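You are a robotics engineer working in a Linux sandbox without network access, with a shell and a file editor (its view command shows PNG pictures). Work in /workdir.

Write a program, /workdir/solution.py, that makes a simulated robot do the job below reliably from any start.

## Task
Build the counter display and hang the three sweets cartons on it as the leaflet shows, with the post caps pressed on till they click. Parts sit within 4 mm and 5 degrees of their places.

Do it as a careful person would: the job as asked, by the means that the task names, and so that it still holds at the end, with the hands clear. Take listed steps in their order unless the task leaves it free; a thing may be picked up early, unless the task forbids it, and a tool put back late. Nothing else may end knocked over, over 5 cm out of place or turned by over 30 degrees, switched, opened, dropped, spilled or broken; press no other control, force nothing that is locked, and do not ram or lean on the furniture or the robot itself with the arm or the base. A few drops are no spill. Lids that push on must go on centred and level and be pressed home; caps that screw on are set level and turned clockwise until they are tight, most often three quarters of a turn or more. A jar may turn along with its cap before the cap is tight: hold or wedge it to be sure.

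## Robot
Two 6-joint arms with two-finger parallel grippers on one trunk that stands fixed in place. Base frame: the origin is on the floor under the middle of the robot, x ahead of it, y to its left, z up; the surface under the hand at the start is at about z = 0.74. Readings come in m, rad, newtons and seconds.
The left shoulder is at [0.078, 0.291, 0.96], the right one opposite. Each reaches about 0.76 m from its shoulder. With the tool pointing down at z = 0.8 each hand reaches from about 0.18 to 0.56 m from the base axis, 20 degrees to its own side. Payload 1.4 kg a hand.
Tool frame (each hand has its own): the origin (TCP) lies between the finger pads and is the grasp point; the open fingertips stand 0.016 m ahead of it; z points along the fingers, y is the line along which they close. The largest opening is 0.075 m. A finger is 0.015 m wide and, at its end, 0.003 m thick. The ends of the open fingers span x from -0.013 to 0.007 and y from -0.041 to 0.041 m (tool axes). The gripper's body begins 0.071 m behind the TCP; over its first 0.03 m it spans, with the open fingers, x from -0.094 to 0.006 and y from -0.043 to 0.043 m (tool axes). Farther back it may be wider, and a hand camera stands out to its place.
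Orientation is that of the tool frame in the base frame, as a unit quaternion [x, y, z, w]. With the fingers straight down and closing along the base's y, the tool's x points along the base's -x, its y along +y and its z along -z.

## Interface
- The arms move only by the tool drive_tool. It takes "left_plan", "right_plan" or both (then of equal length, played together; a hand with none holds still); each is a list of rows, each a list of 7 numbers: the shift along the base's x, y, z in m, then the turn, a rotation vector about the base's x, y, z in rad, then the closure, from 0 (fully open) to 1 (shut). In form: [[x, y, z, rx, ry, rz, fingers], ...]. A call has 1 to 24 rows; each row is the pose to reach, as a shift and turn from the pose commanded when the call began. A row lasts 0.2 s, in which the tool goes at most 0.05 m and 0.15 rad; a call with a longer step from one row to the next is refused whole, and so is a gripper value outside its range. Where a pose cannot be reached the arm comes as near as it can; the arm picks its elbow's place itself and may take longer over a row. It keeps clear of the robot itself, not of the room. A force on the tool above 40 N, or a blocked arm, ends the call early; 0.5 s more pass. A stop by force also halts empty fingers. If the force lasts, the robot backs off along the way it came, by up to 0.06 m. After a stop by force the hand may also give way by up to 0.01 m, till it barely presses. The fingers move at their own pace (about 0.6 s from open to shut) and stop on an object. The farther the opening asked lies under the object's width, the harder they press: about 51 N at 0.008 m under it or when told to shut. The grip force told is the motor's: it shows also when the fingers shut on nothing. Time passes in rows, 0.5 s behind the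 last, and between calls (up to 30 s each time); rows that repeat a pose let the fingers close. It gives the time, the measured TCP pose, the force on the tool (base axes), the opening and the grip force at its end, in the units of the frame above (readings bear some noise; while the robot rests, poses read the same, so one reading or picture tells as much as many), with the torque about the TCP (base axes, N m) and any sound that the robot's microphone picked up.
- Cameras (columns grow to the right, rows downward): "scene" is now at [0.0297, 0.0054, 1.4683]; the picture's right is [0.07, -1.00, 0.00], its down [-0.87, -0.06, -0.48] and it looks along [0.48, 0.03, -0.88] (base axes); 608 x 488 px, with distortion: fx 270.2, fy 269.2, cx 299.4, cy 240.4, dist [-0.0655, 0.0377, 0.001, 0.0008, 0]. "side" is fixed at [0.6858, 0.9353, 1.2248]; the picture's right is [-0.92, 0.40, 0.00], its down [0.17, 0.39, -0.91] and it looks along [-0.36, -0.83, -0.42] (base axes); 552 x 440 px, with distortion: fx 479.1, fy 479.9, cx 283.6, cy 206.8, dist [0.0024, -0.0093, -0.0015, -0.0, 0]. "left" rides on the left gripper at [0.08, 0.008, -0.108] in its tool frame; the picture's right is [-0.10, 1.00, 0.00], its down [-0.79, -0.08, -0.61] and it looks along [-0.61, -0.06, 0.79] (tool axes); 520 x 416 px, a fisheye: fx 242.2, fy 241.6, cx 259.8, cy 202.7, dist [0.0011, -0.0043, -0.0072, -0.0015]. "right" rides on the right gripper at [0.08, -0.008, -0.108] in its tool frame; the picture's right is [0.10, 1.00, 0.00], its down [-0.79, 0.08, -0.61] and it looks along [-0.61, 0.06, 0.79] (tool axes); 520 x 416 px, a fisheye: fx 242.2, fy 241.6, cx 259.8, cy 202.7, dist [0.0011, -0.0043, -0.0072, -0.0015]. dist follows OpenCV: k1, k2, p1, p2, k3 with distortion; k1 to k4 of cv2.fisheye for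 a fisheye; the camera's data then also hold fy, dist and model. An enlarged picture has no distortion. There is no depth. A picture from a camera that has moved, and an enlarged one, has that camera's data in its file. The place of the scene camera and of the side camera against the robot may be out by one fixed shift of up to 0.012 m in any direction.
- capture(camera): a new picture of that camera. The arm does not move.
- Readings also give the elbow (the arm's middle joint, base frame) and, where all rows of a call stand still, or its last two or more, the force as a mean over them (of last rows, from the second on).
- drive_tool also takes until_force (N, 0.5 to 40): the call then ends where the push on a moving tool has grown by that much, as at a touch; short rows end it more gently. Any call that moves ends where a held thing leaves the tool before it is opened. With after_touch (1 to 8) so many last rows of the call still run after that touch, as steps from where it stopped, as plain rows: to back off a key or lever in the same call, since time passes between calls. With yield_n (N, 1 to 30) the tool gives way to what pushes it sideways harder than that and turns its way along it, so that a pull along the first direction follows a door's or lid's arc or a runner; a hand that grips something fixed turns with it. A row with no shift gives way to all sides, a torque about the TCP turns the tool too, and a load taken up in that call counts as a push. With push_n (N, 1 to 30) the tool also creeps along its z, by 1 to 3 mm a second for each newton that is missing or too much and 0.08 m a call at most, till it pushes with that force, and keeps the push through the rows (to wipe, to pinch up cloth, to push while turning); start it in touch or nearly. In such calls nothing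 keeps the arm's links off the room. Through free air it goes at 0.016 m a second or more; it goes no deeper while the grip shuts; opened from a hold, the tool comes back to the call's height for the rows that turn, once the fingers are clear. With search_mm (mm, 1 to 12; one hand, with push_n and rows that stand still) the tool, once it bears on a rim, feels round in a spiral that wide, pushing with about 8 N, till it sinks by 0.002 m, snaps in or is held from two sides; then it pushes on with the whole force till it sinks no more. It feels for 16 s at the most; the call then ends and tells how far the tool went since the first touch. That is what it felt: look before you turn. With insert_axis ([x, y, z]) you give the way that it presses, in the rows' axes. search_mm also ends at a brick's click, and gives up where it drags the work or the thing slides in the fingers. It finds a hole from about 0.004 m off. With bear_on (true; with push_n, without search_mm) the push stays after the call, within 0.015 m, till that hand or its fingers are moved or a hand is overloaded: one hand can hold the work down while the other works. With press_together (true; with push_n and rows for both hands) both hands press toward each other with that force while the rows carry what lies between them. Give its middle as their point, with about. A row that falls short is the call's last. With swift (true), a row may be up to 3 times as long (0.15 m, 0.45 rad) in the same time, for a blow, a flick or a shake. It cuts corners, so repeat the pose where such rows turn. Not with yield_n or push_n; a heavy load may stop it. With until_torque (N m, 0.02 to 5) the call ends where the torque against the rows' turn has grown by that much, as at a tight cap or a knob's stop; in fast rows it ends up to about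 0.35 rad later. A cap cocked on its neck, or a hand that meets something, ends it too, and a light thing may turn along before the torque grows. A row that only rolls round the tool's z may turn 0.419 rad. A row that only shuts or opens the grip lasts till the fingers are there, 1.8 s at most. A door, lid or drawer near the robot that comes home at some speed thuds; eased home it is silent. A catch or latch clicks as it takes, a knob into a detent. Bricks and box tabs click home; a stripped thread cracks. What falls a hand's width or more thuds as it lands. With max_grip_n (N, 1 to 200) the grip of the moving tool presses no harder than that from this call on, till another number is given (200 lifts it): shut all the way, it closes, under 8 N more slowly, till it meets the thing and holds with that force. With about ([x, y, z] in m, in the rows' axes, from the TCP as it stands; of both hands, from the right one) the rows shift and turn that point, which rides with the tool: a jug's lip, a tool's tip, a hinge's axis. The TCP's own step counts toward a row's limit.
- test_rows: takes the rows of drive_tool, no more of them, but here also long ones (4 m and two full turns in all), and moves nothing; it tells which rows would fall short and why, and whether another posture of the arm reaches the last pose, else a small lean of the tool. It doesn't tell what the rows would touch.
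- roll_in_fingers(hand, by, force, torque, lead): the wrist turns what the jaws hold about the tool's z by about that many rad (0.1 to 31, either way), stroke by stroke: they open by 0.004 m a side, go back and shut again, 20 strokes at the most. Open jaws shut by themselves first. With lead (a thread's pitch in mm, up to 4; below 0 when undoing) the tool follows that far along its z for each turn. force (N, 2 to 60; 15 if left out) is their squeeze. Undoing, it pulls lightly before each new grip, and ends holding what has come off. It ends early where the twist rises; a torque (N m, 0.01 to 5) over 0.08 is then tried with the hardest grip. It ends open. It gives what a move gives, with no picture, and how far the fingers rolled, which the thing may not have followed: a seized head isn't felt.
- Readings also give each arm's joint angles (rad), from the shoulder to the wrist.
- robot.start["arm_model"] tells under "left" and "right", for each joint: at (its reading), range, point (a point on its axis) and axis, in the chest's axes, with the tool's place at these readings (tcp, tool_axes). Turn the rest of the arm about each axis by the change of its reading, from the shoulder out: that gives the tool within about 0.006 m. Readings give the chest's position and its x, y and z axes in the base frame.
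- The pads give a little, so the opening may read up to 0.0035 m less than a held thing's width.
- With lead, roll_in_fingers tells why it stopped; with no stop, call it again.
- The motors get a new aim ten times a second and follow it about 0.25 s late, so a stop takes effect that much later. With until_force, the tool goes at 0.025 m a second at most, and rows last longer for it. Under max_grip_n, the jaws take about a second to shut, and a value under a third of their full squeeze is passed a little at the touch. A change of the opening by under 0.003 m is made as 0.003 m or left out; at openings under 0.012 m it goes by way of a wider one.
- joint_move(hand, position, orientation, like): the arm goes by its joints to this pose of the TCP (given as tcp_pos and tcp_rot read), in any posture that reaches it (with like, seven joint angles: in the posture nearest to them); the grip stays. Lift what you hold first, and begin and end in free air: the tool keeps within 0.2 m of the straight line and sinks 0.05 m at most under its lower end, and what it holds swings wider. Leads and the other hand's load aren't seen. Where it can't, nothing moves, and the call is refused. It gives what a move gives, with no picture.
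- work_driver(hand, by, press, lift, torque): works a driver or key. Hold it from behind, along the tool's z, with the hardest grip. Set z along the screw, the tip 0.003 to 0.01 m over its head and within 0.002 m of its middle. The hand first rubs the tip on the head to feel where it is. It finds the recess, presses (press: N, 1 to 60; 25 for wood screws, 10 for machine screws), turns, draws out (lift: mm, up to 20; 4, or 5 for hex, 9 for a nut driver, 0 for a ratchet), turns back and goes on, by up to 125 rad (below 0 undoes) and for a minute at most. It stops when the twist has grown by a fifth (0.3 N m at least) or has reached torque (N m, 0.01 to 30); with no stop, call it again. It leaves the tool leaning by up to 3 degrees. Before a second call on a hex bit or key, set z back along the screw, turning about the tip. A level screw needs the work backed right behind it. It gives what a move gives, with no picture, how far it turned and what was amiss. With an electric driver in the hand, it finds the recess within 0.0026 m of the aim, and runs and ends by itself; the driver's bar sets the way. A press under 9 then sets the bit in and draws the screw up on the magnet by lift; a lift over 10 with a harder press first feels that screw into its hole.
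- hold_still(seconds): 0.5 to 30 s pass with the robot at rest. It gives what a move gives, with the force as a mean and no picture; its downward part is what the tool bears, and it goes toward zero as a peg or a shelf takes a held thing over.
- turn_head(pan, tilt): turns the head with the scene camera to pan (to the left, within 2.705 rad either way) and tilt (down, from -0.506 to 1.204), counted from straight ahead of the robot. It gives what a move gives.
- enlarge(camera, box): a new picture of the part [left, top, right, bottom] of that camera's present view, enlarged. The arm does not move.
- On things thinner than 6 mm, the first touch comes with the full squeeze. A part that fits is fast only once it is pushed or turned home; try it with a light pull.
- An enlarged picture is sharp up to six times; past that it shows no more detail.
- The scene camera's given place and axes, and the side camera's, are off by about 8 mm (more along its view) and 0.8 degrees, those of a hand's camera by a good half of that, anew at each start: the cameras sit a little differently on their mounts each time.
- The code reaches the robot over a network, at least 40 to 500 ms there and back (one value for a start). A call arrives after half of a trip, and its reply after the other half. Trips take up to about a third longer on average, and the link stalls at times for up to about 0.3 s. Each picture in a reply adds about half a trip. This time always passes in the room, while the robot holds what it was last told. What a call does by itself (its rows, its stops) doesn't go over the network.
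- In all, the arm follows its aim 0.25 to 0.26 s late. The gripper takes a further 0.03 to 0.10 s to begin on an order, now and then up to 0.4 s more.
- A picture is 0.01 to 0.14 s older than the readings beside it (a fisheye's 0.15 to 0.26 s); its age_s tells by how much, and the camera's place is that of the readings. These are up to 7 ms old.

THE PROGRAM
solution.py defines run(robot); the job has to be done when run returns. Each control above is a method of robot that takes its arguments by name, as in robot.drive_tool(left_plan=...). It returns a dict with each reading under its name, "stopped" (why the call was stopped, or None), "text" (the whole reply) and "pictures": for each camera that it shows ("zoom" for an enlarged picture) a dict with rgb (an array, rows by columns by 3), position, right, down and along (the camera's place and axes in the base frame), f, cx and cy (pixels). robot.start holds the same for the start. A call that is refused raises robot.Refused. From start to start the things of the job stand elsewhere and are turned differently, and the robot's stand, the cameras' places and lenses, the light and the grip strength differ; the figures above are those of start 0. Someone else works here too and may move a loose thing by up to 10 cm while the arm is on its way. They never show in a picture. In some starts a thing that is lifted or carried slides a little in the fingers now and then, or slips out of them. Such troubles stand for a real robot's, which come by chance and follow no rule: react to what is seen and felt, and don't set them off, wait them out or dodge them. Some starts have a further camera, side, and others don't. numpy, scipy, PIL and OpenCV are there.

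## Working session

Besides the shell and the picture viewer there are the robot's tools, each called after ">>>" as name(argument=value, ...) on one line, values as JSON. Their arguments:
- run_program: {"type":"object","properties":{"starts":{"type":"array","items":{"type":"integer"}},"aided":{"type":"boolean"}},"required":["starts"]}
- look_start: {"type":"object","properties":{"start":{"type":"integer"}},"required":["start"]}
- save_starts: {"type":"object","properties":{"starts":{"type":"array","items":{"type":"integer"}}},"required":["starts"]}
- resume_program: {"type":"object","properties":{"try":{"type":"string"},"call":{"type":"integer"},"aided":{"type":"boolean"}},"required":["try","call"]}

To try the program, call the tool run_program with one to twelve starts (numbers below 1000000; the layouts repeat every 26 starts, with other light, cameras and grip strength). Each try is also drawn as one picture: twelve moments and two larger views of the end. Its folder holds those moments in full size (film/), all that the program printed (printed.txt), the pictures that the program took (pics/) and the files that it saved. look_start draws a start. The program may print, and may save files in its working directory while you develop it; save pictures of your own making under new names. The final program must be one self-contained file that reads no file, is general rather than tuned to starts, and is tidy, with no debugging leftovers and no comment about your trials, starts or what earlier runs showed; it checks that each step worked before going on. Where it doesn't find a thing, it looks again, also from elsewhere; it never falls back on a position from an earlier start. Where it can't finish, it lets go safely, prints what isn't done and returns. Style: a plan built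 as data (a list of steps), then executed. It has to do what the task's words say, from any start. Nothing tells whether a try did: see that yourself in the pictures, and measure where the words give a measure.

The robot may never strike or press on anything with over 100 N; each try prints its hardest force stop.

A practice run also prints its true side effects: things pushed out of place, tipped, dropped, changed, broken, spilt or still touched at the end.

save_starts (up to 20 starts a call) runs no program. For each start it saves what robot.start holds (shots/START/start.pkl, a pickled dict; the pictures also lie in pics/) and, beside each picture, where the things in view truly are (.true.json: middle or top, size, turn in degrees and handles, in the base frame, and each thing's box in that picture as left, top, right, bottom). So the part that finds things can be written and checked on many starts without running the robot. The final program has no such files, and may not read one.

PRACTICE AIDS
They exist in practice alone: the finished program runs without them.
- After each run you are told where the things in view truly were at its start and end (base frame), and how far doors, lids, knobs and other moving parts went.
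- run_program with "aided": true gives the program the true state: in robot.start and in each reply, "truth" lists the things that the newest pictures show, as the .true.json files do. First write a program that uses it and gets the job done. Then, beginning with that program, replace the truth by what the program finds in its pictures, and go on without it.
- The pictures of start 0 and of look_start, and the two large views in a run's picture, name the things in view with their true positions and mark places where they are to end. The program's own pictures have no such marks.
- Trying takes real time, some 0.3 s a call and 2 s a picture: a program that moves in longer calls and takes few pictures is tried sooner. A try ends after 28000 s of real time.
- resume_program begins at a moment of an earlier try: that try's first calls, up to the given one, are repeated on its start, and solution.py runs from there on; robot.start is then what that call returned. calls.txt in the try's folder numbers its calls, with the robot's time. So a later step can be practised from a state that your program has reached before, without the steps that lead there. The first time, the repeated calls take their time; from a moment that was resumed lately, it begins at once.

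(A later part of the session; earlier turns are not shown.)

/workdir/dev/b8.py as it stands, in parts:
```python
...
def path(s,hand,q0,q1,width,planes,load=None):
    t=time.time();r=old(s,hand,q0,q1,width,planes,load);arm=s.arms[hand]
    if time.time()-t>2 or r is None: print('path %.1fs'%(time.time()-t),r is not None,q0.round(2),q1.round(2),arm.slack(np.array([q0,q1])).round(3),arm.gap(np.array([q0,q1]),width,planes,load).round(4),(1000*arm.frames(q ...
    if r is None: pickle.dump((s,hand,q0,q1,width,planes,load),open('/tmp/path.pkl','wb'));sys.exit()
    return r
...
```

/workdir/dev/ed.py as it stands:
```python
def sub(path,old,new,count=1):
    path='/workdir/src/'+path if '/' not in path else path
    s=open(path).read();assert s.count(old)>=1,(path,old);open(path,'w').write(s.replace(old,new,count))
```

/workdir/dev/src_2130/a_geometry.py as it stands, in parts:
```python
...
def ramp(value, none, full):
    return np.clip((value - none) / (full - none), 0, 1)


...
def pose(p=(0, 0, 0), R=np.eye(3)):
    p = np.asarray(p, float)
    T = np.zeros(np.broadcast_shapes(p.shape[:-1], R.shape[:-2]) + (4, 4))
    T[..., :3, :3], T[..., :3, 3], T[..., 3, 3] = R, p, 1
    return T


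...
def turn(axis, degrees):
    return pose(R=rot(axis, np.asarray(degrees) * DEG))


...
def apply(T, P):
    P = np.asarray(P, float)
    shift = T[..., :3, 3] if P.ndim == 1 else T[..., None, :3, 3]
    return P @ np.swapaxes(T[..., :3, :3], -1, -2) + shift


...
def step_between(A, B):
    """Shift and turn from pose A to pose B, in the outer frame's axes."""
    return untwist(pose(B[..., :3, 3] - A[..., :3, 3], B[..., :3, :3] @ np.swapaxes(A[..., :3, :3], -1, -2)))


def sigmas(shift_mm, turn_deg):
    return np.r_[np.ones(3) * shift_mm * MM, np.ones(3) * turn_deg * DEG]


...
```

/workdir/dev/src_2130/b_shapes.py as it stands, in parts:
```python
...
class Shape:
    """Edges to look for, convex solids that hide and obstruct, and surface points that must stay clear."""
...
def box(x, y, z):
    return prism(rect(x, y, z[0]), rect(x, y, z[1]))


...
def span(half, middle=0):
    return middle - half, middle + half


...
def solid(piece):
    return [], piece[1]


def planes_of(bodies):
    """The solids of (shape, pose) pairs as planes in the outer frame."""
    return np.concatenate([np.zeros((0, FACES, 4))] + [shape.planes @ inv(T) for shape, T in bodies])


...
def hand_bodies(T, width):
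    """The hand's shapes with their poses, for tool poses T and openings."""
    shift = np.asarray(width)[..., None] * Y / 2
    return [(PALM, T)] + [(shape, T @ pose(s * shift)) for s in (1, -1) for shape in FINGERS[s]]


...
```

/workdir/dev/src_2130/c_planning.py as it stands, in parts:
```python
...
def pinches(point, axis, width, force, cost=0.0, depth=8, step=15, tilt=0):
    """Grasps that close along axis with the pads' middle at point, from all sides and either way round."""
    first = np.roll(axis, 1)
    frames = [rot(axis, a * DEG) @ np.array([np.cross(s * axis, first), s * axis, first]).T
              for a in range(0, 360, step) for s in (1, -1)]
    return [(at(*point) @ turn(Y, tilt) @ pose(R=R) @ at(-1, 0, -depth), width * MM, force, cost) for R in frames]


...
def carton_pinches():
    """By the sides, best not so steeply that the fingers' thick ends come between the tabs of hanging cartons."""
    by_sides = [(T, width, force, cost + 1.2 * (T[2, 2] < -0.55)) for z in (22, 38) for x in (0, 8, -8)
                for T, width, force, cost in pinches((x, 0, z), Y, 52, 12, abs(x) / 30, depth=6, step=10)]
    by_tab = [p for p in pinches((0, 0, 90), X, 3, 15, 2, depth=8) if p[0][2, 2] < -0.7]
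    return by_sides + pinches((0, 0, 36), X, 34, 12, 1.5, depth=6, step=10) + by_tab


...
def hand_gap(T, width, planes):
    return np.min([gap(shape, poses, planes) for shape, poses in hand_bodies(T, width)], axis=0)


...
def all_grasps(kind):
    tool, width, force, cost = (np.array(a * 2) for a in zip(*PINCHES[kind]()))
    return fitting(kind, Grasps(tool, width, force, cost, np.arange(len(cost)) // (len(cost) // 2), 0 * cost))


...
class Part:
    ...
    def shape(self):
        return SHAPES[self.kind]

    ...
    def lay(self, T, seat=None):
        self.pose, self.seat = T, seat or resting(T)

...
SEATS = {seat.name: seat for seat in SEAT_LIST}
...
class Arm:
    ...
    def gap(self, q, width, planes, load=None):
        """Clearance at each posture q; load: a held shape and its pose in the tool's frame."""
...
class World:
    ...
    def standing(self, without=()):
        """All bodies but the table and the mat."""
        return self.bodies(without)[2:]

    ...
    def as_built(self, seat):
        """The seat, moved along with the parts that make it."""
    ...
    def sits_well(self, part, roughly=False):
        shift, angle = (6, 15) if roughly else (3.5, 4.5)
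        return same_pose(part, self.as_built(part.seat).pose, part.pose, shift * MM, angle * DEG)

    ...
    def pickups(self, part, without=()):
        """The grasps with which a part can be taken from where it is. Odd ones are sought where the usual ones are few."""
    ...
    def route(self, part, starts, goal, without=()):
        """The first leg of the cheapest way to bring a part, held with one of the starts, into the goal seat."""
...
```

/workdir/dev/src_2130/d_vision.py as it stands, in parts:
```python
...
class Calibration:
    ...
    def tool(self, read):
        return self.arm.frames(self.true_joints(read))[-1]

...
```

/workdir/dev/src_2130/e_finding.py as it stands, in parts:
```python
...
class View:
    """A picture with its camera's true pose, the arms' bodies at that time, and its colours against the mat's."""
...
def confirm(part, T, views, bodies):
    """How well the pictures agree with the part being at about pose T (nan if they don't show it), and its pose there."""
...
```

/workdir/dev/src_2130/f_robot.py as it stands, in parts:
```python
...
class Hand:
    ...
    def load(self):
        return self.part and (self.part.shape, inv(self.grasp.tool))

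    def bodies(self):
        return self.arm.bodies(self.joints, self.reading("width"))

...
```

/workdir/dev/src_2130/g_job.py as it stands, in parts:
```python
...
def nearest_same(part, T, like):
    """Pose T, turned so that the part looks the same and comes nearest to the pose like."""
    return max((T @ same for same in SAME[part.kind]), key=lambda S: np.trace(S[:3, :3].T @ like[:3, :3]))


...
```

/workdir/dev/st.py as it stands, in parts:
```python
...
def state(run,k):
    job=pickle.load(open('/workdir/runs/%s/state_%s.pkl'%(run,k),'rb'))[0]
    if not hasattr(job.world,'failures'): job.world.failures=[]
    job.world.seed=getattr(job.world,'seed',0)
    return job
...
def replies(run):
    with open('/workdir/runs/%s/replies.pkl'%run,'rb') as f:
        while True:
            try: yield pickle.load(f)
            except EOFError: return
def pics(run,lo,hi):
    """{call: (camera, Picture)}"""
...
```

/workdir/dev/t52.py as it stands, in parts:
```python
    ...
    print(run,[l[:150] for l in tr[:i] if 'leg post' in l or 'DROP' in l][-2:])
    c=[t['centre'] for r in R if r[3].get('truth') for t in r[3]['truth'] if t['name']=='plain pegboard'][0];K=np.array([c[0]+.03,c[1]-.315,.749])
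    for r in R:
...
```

```bash
cd /workdir/dev; cat > t53.py <<'EOF'
from t27 import *
red=(SHAPES['carton'],SEATS['peg 0'].pose)
G=all_grasps('carton');G=G[(G.width>.05)&(G.hand==0)]
T=SEATS['peg 1'].pose@G.tool
ok=(T[:,0,2]>.3)
for k in np.flatnonzero(ok):
    if abs(G.tool[k,0,3]+G.tool[k,0,2]*.006+G.tool[k,0,0]*.001)<.001 and T[k,2,2]<.3 and T[k,2,2]>-.9:
        print((G.tool[k,:3,3]*1e3).round(),T[k,:3,2].round(2),T[k,:3,0].round(2),'gap52 %.1f gap65 %.1f'%tuple(1e3*hand_gap(T[k:k+1],w,planes_of([red]))[0] for w in(.052,.065)),G.cost[k]) if G.tool[k,2,3]>.03 else 0
ims=[]
for k in (127,128):
    d=load('/workdir/runs/034_start346/looks/%03d.pkl'%k);print(d['tool'].round(3))
    ims+=[cv2.resize(p.rgb[...,::-1],(520,416)) for p in d['pics']]
ims=ims[:6];ims+=[0*ims[0]]*(-len(ims)%3)
cv2.imwrite('/tmp/a.png',np.vstack([np.hstack(ims[i:i+3]) for i in range(0,len(ims),3)]))
EOF
python3 t53.py | cut -c1-150
```

```text
[-6.  0. 38.] [0.98 0.   0.17] [ 0.17  0.   -0.98] gap52 7.5 gap65 2.1 0.0
[-6.  0. 36.] [0.98 0.   0.17] [-0.17  0.    0.98] gap52 7.2 gap65 1.0 0.0
[-6.  0. 39.] [1. 0. 0.] [ 0.  0. -1.] gap52 7.5 gap65 2.6 0.0
[-6.  0. 37.] [1. 0. 0.] [-0.  0.  1.] gap52 7.5 gap65 2.3 0.0
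[-6.  0. 40.] [ 0.98  0.   -0.17] [-0.17  0.   -0.98] gap52 7.5 gap65 1.4 0.0
[-6.  0. 38.] [ 0.98  0.   -0.17] [0.17 0.   0.98] gap52 7.5 gap65 2.1 0.0
[-5.  0. 41.] [ 0.94  0.   -0.34] [-0.34  0.   -0.94] gap52 7.2 gap65 1.5 0.0
[-6.  0. 39.] [ 0.94  0.   -0.34] [0.34 0.   0.94] gap52 7.5 gap65 1.0 0.0
[-5.  0. 42.] [ 0.87  0.   -0.5 ] [-0.5   0.   -0.87] gap52 4.1 gap65 -0.5 0.0
[-6.  0. 40.] [ 0.87  0.   -0.5 ] [0.5  0.   0.87] gap52 7.1 gap65 1.0 0.0
[-4.  0. 43.] [ 0.77  0.   -0.64] [-0.64  0.   -0.77] gap52 3.3 gap65 0.9 1.2
[-5.  0. 41.] [ 0.77  0.   -0.64] [0.64 0.   0.77] gap52 7.5 gap65 1.0 1.2
[-3.  0. 43.] [ 0.64  0.   -0.77] [-0.77  0.   -0.64] gap52 0.7 gap65 0.2 1.2
[-5.  0. 42.] [ 0.64  0.   -0.77] [0.77 0.   0.64] gap52 6.3 gap65 1.0 1.2
[-2.  0. 44.] [ 0.5   0.   -0.87] [-0.87  0.   -0.5 ] gap52 0.5 gap65 -1.0 1.2
[-4.  0. 43.] [ 0.5   0.   -0.87] [0.87 0.   0.5 ] gap52 5.3 gap65 1.0 1.2
[[-0.629  0.062  0.775 -0.056]
 [ 0.044  0.998 -0.045 -0.003]
 [-0.776  0.006 -0.63   0.131]
 [ 0.     0.     0.     1.   ]]
[[-0.617  0.06   0.785 -0.045]
 [ 0.038  0.998 -0.046  0.005]
 [-0.786  0.002 -0.618  0.143]
 [ 0.     0.     0.     1.   ]]
```

View /tmp/a.png

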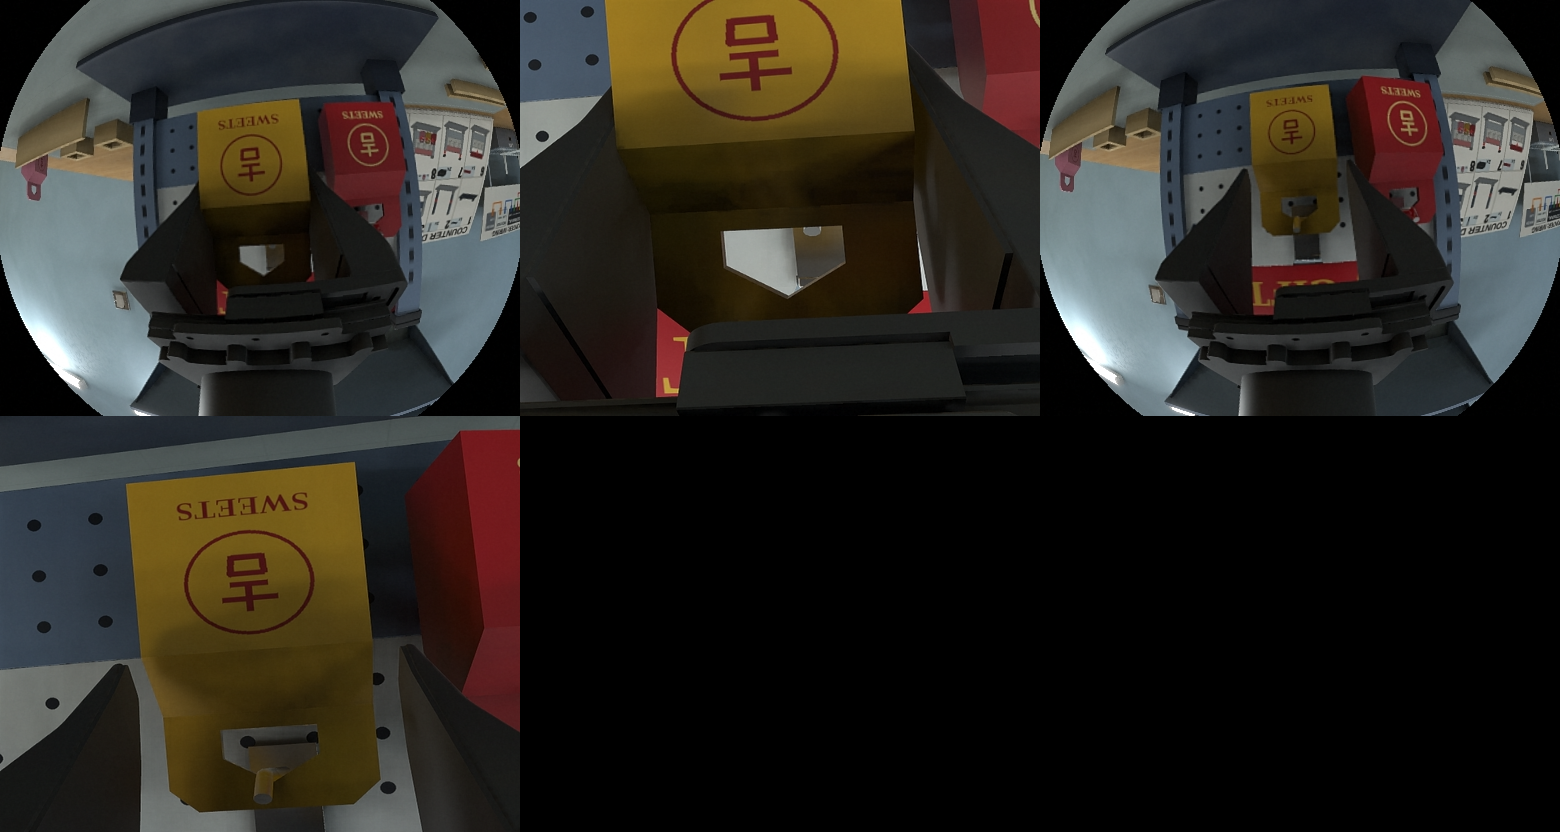

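```bash
cd /workdir/dev; cat > t54.py <<'EOF'
from t27 import *
G=all_grasps('carton');G=G[(G.width>.05)&(G.hand==0)]
T=SEATS['peg 1'].pose@G.tool
S=SHAPES['carton'];P=np.vstack([np.array([(x,-26,z) for z in np.arange(65,89.1,1) for x in(-1.5,1.5)])*MM,S.points]);P=apply(SEATS['peg 0'].pose,P)
for k in np.flatnonzero(T[:,0,2]>.3):
    if T[k,2,2]<.1 and T[k,2,2]>-.9 and T[k,2,0]<0 and G.tool[k,0,2]>0:
        pl=planes_of(hand_bodies(T[k],.057));g=(pl@np.c_[P,np.ones(len(P))].T).max(1).min()
        print((G.tool[k,:3,3]*1e3).round().tolist(),T[k,:3,2].round(2).tolist(),'%.1f'%(g*1e3),round(G.cost[k],2),end=' | ')
EOF
python3 t54.py | fold -w 200; cd ..; grep -h "leg .* carton.*-> peg [12]" runs/03[234]*/trace.txt | grep -o "at \[.*w[0-9]*" | python3 -c "
import sys,re,collections
c=collections.Counter()
for l in sys.stdin:
    v=[float(x) for x in re.findall(r'-?\d+\.?\d*',l)]
    c[(round(v[5],1),int(v[2]>33),v[6])]+=1
print(sorted(c.items()))"
```

```text
[-6.0, 0.0, 23.0] [1.0, 0.0, 0.0] 6.2 0.0 | [-6.0, 0.0, 24.0] [0.98, 0.0, -0.17] 4.9 0.0 | [-5.0, 0.0, 25.0] [0.94, 0.0, -0.34] 3.4 0.0 | [-5.0, 0.0, 26.0] [0.87, 0.0, -0.5] 1.1 0.0 | [-4.0, 0.0, 27.0
] [0.77, 0.0, -0.64] -3.6 1.2 | [-3.0, 0.0, 27.0] [0.64, 0.0, -0.77] -6.6 1.2 | [2.0, 0.0, 23.0] [1.0, 0.0, 0.0] 3.6 0.27 | [2.0, 0.0, 24.0] [0.98, 0.0, -0.17] 1.9 0.27 | [3.0, 0.0, 25.0] [0.94, 0.0, 
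-0.34] 0.6 0.27 | [3.0, 0.0, 26.0] [0.87, 0.0, -0.5] -2.7 0.27 | [4.0, 0.0, 27.0] [0.77, 0.0, -0.64] -5.9 1.47 | [5.0, 0.0, 27.0] [0.64, 0.0, -0.77] -8.6 1.47 | [-14.0, 0.0, 23.0] [1.0, 0.0, 0.0] 8.0 
0.27 | [-14.0, 0.0, 24.0] [0.98, 0.0, -0.17] 7.0 0.27 | [-13.0, 0.0, 25.0] [0.94, 0.0, -0.34] 6.0 0.27 | [-13.0, 0.0, 26.0] [0.87, 0.0, -0.5] 4.8 0.27 | [-12.0, 0.0, 27.0] [0.77, 0.0, -0.64] -1.3 1.47
 | [-11.0, 0.0, 27.0] [0.64, 0.0, -0.77] -4.7 1.47 | [-10.0, 0.0, 28.0] [0.5, 0.0, -0.87] -7.6 1.47 | [-6.0, 0.0, 39.0] [1.0, 0.0, 0.0] 6.2 0.0 | [-6.0, 0.0, 40.0] [0.98, 0.0, -0.17] 5.8 0.0 | [-5.0, 
0.0, 41.0] [0.94, 0.0, -0.34] 5.4 0.0 | [-5.0, 0.0, 42.0] [0.87, 0.0, -0.5] 2.9 0.0 | [-4.0, 0.0, 43.0] [0.77, 0.0, -0.64] 0.3 1.2 | [-3.0, 0.0, 43.0] [0.64, 0.0, -0.77] -2.0 1.2 | [-2.0, 0.0, 44.0] [
0.5, 0.0, -0.87] -3.9 1.2 | [2.0, 0.0, 39.0] [1.0, 0.0, 0.0] 3.6 0.27 | [2.0, 0.0, 40.0] [0.98, 0.0, -0.17] 3.0 0.27 | [3.0, 0.0, 41.0] [0.94, 0.0, -0.34] 2.6 0.27 | [3.0, 0.0, 42.0] [0.87, 0.0, -0.5]
 0.3 0.27 | [4.0, 0.0, 43.0] [0.77, 0.0, -0.64] -2.0 1.47 | [5.0, 0.0, 43.0] [0.64, 0.0, -0.77] -4.0 1.47 | [6.0, 0.0, 44.0] [0.5, 0.0, -0.87] -5.4 1.47 | [-14.0, 0.0, 39.0] [1.0, 0.0, 0.0] 8.0 0.27 |
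 [-14.0, 0.0, 40.0] [0.98, 0.0, -0.17] 7.6 0.27 | [-13.0, 0.0, 41.0] [0.94, 0.0, -0.34] 7.2 0.27 | [-13.0, 0.0, 42.0] [0.87, 0.0, -0.5] 6.8 0.27 | [-12.0, 0.0, 43.0] [0.77, 0.0, -0.64] 2.5 1.47 | [-11
.0, 0.0, 43.0] [0.64, 0.0, -0.77] -0.1 1.47 | [-10.0, 0.0, 44.0] [0.5, 0.0, -0.87] -2.4 1.47 | [((-0.8, 0, 52.0), 2), ((-0.8, 1, 52.0), 36), ((-0.7, 1, 52.0), 1), ((-0.6, 1, 52.0), 29), ((-0.5, 0, 52.0), 2), ((-0.5, 1, 52.0), 37), ((-0.4, 1, 52.0), 1), ((-0.3, 1, 52.0), 6), ((-0.3, 1, 57.0), 2), ((-0.2, 0, 52.0), 4), ((-0.2, 1, 52.0), 19)]
```

```bash
cd /workdir; PYTHONPATH=dev python3 - <<'EOF'
from ed import sub
sub('src/c_planning.py','''    """By the sides, best not so steeply that the fingers' thick ends come between the tabs of hanging cartons."""
    by_sides = [(T, width, force, cost + 1.2 * (T[2, 2] < -0.55)) for z in (22, 38) for x in (0, 8, -8)
                for T, width, force, cost in pinches((x, 0, z), Y, 52, 12, abs(x) / 30, depth=6, step=10)]
''','''    """By the sides, best so that the fingers' thick ends stay clear of the tabs of the cartons that hang next to it."""
    tab, fingers = Shape(solid(box(span(1.5), (44, 46), (65, 89))), spacing=2), planes_of(hand_bodies(np.eye(4), 57 * MM))
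    by_sides = [(T, width, force, cost + 3 * ramp(gap(tab, inv(T)[None], fingers)[0], 5 * MM, -3 * MM)) for z in (22, 35, 45) for x in (0, 9, -9)
                for T, width, force, cost in pinches((x, 0, z), Y, 52, 12, abs(x) / 30, depth=6, step=10)]
''')
EOF
cd dev; cat > t55.py <<'EOF'
from st import *
import time
t=time.time();G=all_grasps('carton');print(len(G),time.time()-t)
for run in ('034_start346','034_start338','034_start342','034_start337','034_start336'):
    job=state(run,14);w=job.world;w.grasps['carton']=G
    C={p.colour:p for p in w.parts if p.kind=='carton'}
    C['pink'].lay(w.as_built(SEATS['peg 2']).pose,SEATS['peg 2'])
    out=[]
    for col,seat in (('red',0),('yellow',1),('pink',2)):
        p=C[col];T=p.pose
        for a in (0,7,-13,13,25):
            p.pose=T@turn(Z,a)
            for c in (0,1.5,3,4.5):
                p.cramped=c;g=w.pickups(p);leg=w.route(p,g,SEATS['peg %d'%seat])
                if leg: break
            out.append('%s%d:'%(col[0],a)+(('%.0f%s'%(leg.cost,leg.seat.name[0])+("'"*int(c/1.5))) if leg else '-'))
        p.pose=T
    print(run,*out)
EOF
OMP_NUM_THREADS=1 python3 t55.py
```

```text
1420 0.2519185543060303
034_start346 r0:2p r7:3p r-13:3p r13:4p' r25:19a y0:2p y7:2p y-13:3p'' y13:4p y25:9t' p0:2p p7:1p p-13:2p' p13:1p p25:1p
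034_start338 r0:2p r7:3p r-13:2p r13:4p' r25:3p''' y0:2p y7:3p y-13:3p' y13:3p' y25:9t' p0:2p p7:2p p-13:3p' p13:2p p25:2p
034_start342 r0:2p r7:3p r-13:2p r13:3p' r25:2p''' y0:2p y7:3p y-13:3p'' y13:9t y25:2p''' p0:2p p7:2p p-13:3p' p13:2p p25:11t'
034_start337 r0:2p r7:3p r-13:2p r13:3p' r25:17a y0:2p y7:2p y-13:4p' y13:3p' y25:9t' p0:2p p7:2p p-13:3p' p13:2p p25:2p
034_start336 r0:2p r7:2p r-13:5p r13:3p' r25:19a y0:2p y7:3p y-13:3p' y13:4p' y25:10t' p0:2p p7:2p p-13:3p' p13:2p p25:2p
```

```bash
cd /workdir/dev; cat st.py | cut -c1-200; cat > t56.py <<'EOF'
from st import *
import os,sys
for d in sorted(glob.glob('/workdir/runs/03[34]*'))+['/workdir/runs/028_start307','/workdir/runs/028_start301','/workdir/runs/028_start310']:
    run=os.path.basename(d)
    if not os.path.exists(d+'/state_14.pkl') or run=='034_start345': continue
    job=state(run,14);w=job.world
    R=list(replies(run));n=[r[0] for r in R if r[1]=='enlarge'][-1]
    pic=list(pics(run,n,n).values())[-1][1];truth=[r[3]['truth'] for r in R if r[0]==n][0]
    C={p.colour:p for p in w.parts if p.kind=='carton'}
    C['pink'].lay(w.as_built(SEATS['peg 2']).pose,SEATS['peg 2'])
    V=[View(pic,job.rig.head,[b for a in w.arms for b in a.bodies(PARKED,OPEN)],job.rig.mat['scene'])]
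    foot=[t['centre'] for r in R[:20] for t in r[3].get('truth') or [] if t['name']=='plain pegboard'][0];K=np.array([foot[0]+.03,foot[1]-.315,.749])
    out=[]
    for col,p in C.items():
        s,T=confirm(p,p.pose,V,w.standing([p]))
        s,T=confirm(p,T,V,w.standing([p]))
        t=[t for t in truth if t['name'].startswith(col)][0]
        c=pose(p.shape.centre);e=step_between(w.as_built(p.seat).pose@c,nearest_same(p,T,p.seat.pose)@c)/sigmas(1,1)
        et=(np.array(t['centre'])-K-apply(p.seat.pose,p.shape.centre))*1e3
        p.pose=T
        out.append('%s %.2f %s%s (%.0f %.0f|%.0f)'%(col[0],s,e.round().astype(int).tolist(),'' if w.sits_well(p) else '!!',et[0],et[1],t['yaw']%180-90))
    print(run[-3:],*out)
EOF
OMP_NUM_THREADS=1 python3 t56.py 2>&1 | sed 's/, / /g' | cut -c1-200
```

```text
import sys,pickle,time;sys.path[:0]=['/workdir/src','/workdir/dev']
from g_job import *
np.set_printoptions(precision=3,suppress=True,linewidth=160)
def state(run,k):
    job=pickle.load(open('/workdir/runs/%s/state_%s.pkl'%(run,k),'rb'))[0]
    if not hasattr(job.world,'failures'): job.world.failures=[]
    job.world.seed=getattr(job.world,'seed',0)
    return job
import glob,json
def replies(run):
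    with open('/workdir/runs/%s/replies.pkl'%run,'rb') as f:
        while True:
            try: yield pickle.load(f)
            except EOFError: return
def pics(run,lo,hi):
    """{call: (camera, Picture)}"""
    want={n:p for n,c,a,r,p in replies(run) if p and lo<=n<=hi};out={}
    files=[(f,json.load(open(f))) for f in sorted(glob.glob('/workdir/runs/%s/pics/*.json'%run)) if 'true' not in f]
    for n,p in want.items():
        (cam,d),=p.items()
        m=[f for f,j in files if f.endswith(cam+'.json') and abs(j['f']-d['f'])<.2 and abs(j['cx']-d['cx'])<.2 and np.allclose(j['position'],d['position'],atol=2e-4) and abs(j['age_s']-d['age_s'])<.00
        if m: out[n]=cam,Picture(dict(d,rgb=cv2.imread(m[0][:-4]+'png')[...,::-1].copy()))
    return out
324 r 0.47 [-1 0 0 0 0 0] (-1 2|0) y 0.54 [-2 -1 0 0 0 1] (-1 1|0) p 0.58 [-2 -1 1 0 1 3] (0 1|3)
325 r 0.52 [-2 1 1 0 0 1] (0 1|1) y 0.50 [-2 0 1 1 -1 1] (-2 1|1) p 0.51 [-2 0 1 0 0 0] (0 1|0)
326 r 0.48 [-1 0 0 0 0 0] (-0 0|0) y 0.54 [-3 -1 -1 0 0 1] (-2 1|-1) p 0.54 [-2 0 0 0 -1 0] (-0 1|0)
327 r 0.46 [-2 0 0 0 0 0] (-1 -1|0) y 0.50 [-2 0 1 0 0 0] (-1 0|0) p 0.59 [1 0 1 0 -1 1] (2 0|1)
330 r 0.43 [1 -1 0 0 -1 1] (2 -0|1) y 0.51 [-2 0 0 0 -1 0] (-2 1|0) p 0.57 [-5 0 -1 0 2 5]!! (-2 -0|5)
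331 r 0.43 [-1 0 1 0 -1 0] (1 0|0) y 0.45 [0 0 1 0 -1 0] (3 0|0) p 0.50 [-3 0 0 -1 0 0] (-1 0|0)
333 r 0.54 [-2 -2 1 -1 0 1] (0 -2|1) y 0.54 [-2 -2 0 0 0 1] (-1 0|1) p 0.52 [-2 -2 0 0 0 1] (-1 -2|0)
334 r 0.48 [0 0 -1 0 -1 0] (-0 1|0) y 0.55 [-1 0 1 0 -1 0] (-0 1|1) p 0.52 [-2 1 1 0 0 1] (-0 1|1)
335 r 0.48 [-2 2 0 1 0 0] (0 2|-1) y 0.51 [-2 1 1 0 0 1] (0 2|1) p 0.53 [-1 2 0 0 -1 -1] (0 1|0)
336 r 0.47 [-1 -1 0 0 0 -1] (-1 -1|-1) y 0.54 [-2 -1 2 -1 0 1] (0 0|3) p 0.53 [-1 0 0 0 -1 0] (1 -1|0)
337 r 0.47 [-4 1 0 1 0 0]!! (-2 1|1) y 0.55 [-3 0 1 0 0 0] (-1 1|0) p 0.55 [-3 0 -1 0 0 1] (-2 1|1)
338 r 0.45 [-1 -1 2 0 0 0] (1 1|0) y 0.55 [0 -1 0 0 -1 0] (-1 1|0) p 0.55 [-1 -1 1 0 -1 0] (1 1|0)
339 r 0.44 [-2 0 0 0 -1 0] (-2 1|0) y 0.53 [-1 0 -2 0 0 0] (-1 1|0) p 0.57 [-2 2 0 1 -1 0] (-1 2|0)
340 r 0.52 [-2 0 1 0 -1 0] (-0 -0|-1) y 0.60 [-1 0 -1 0 0 0] (-1 -0|0) p 0.64 [-1 0 0 0 -1 -1] (1 1|-1)
342 r 0.53 [-2 1 1 0 0 1] (-2 2|1) y 0.52 [0 0 0 -1 0 3] (-0 2|3) p 0.46 [-1 2 0 1 -1 0] (1 3|0)
343 r 0.49 [-1 0 0 0 0 0] (-0 -1|1) y 0.52 [0 0 -1 1 0 0] (1 -1|0) p 0.57 [-1 -2 1 0 -1 0] (-0 -1|0)
344 r 0.46 [0 -1 2 0 0 0] (2 -0|0) y 0.57 [0 0 0 0 0 0] (-0 -0|0) p 0.61 [-2 0 1 0 -1 -1] (-0 1|0)
346 r 0.48 [-1 0 1 -1 0 -13]!! (-2 1|-14) y 0.53 [-1 0 0 0 0 -2] (1 1|-2) p 0.62 [-1 0 0 0 -1 0] (1 0|0)
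347 r 0.53 [-2 0 1 0 0 1] (-0 0|1) y 0.56 [-2 0 1 1 0 0] (1 -1|0) p 0.55 [-2 0 0 0 0 0] (-1 0|0)
307 r 0.50 [-3 1 0 -1 0 1]!! (-2 1|1) y 0.56 [-2 1 -1 -1 2 -5]!! (-2 2|-5) p 0.55 [-3 0 -1 0 -1 0] (-2 0|0)
301 r 0.44 [-3 0 1 0 -2 2] (-3 2|2) y 0.43 [-2 1 1 0 0 2] (0 2|2) p 0.49 [-2 0 -1 0 -1 0] (-1 1|0)
310 r 0.47 [-1 1 0 0 0 2] (0 2|2) y 0.50 [-3 1 0 0 1 2] (-1 1|2) p 0.54 [-1 0 0 0 -1 0] (-1 0|0)
```

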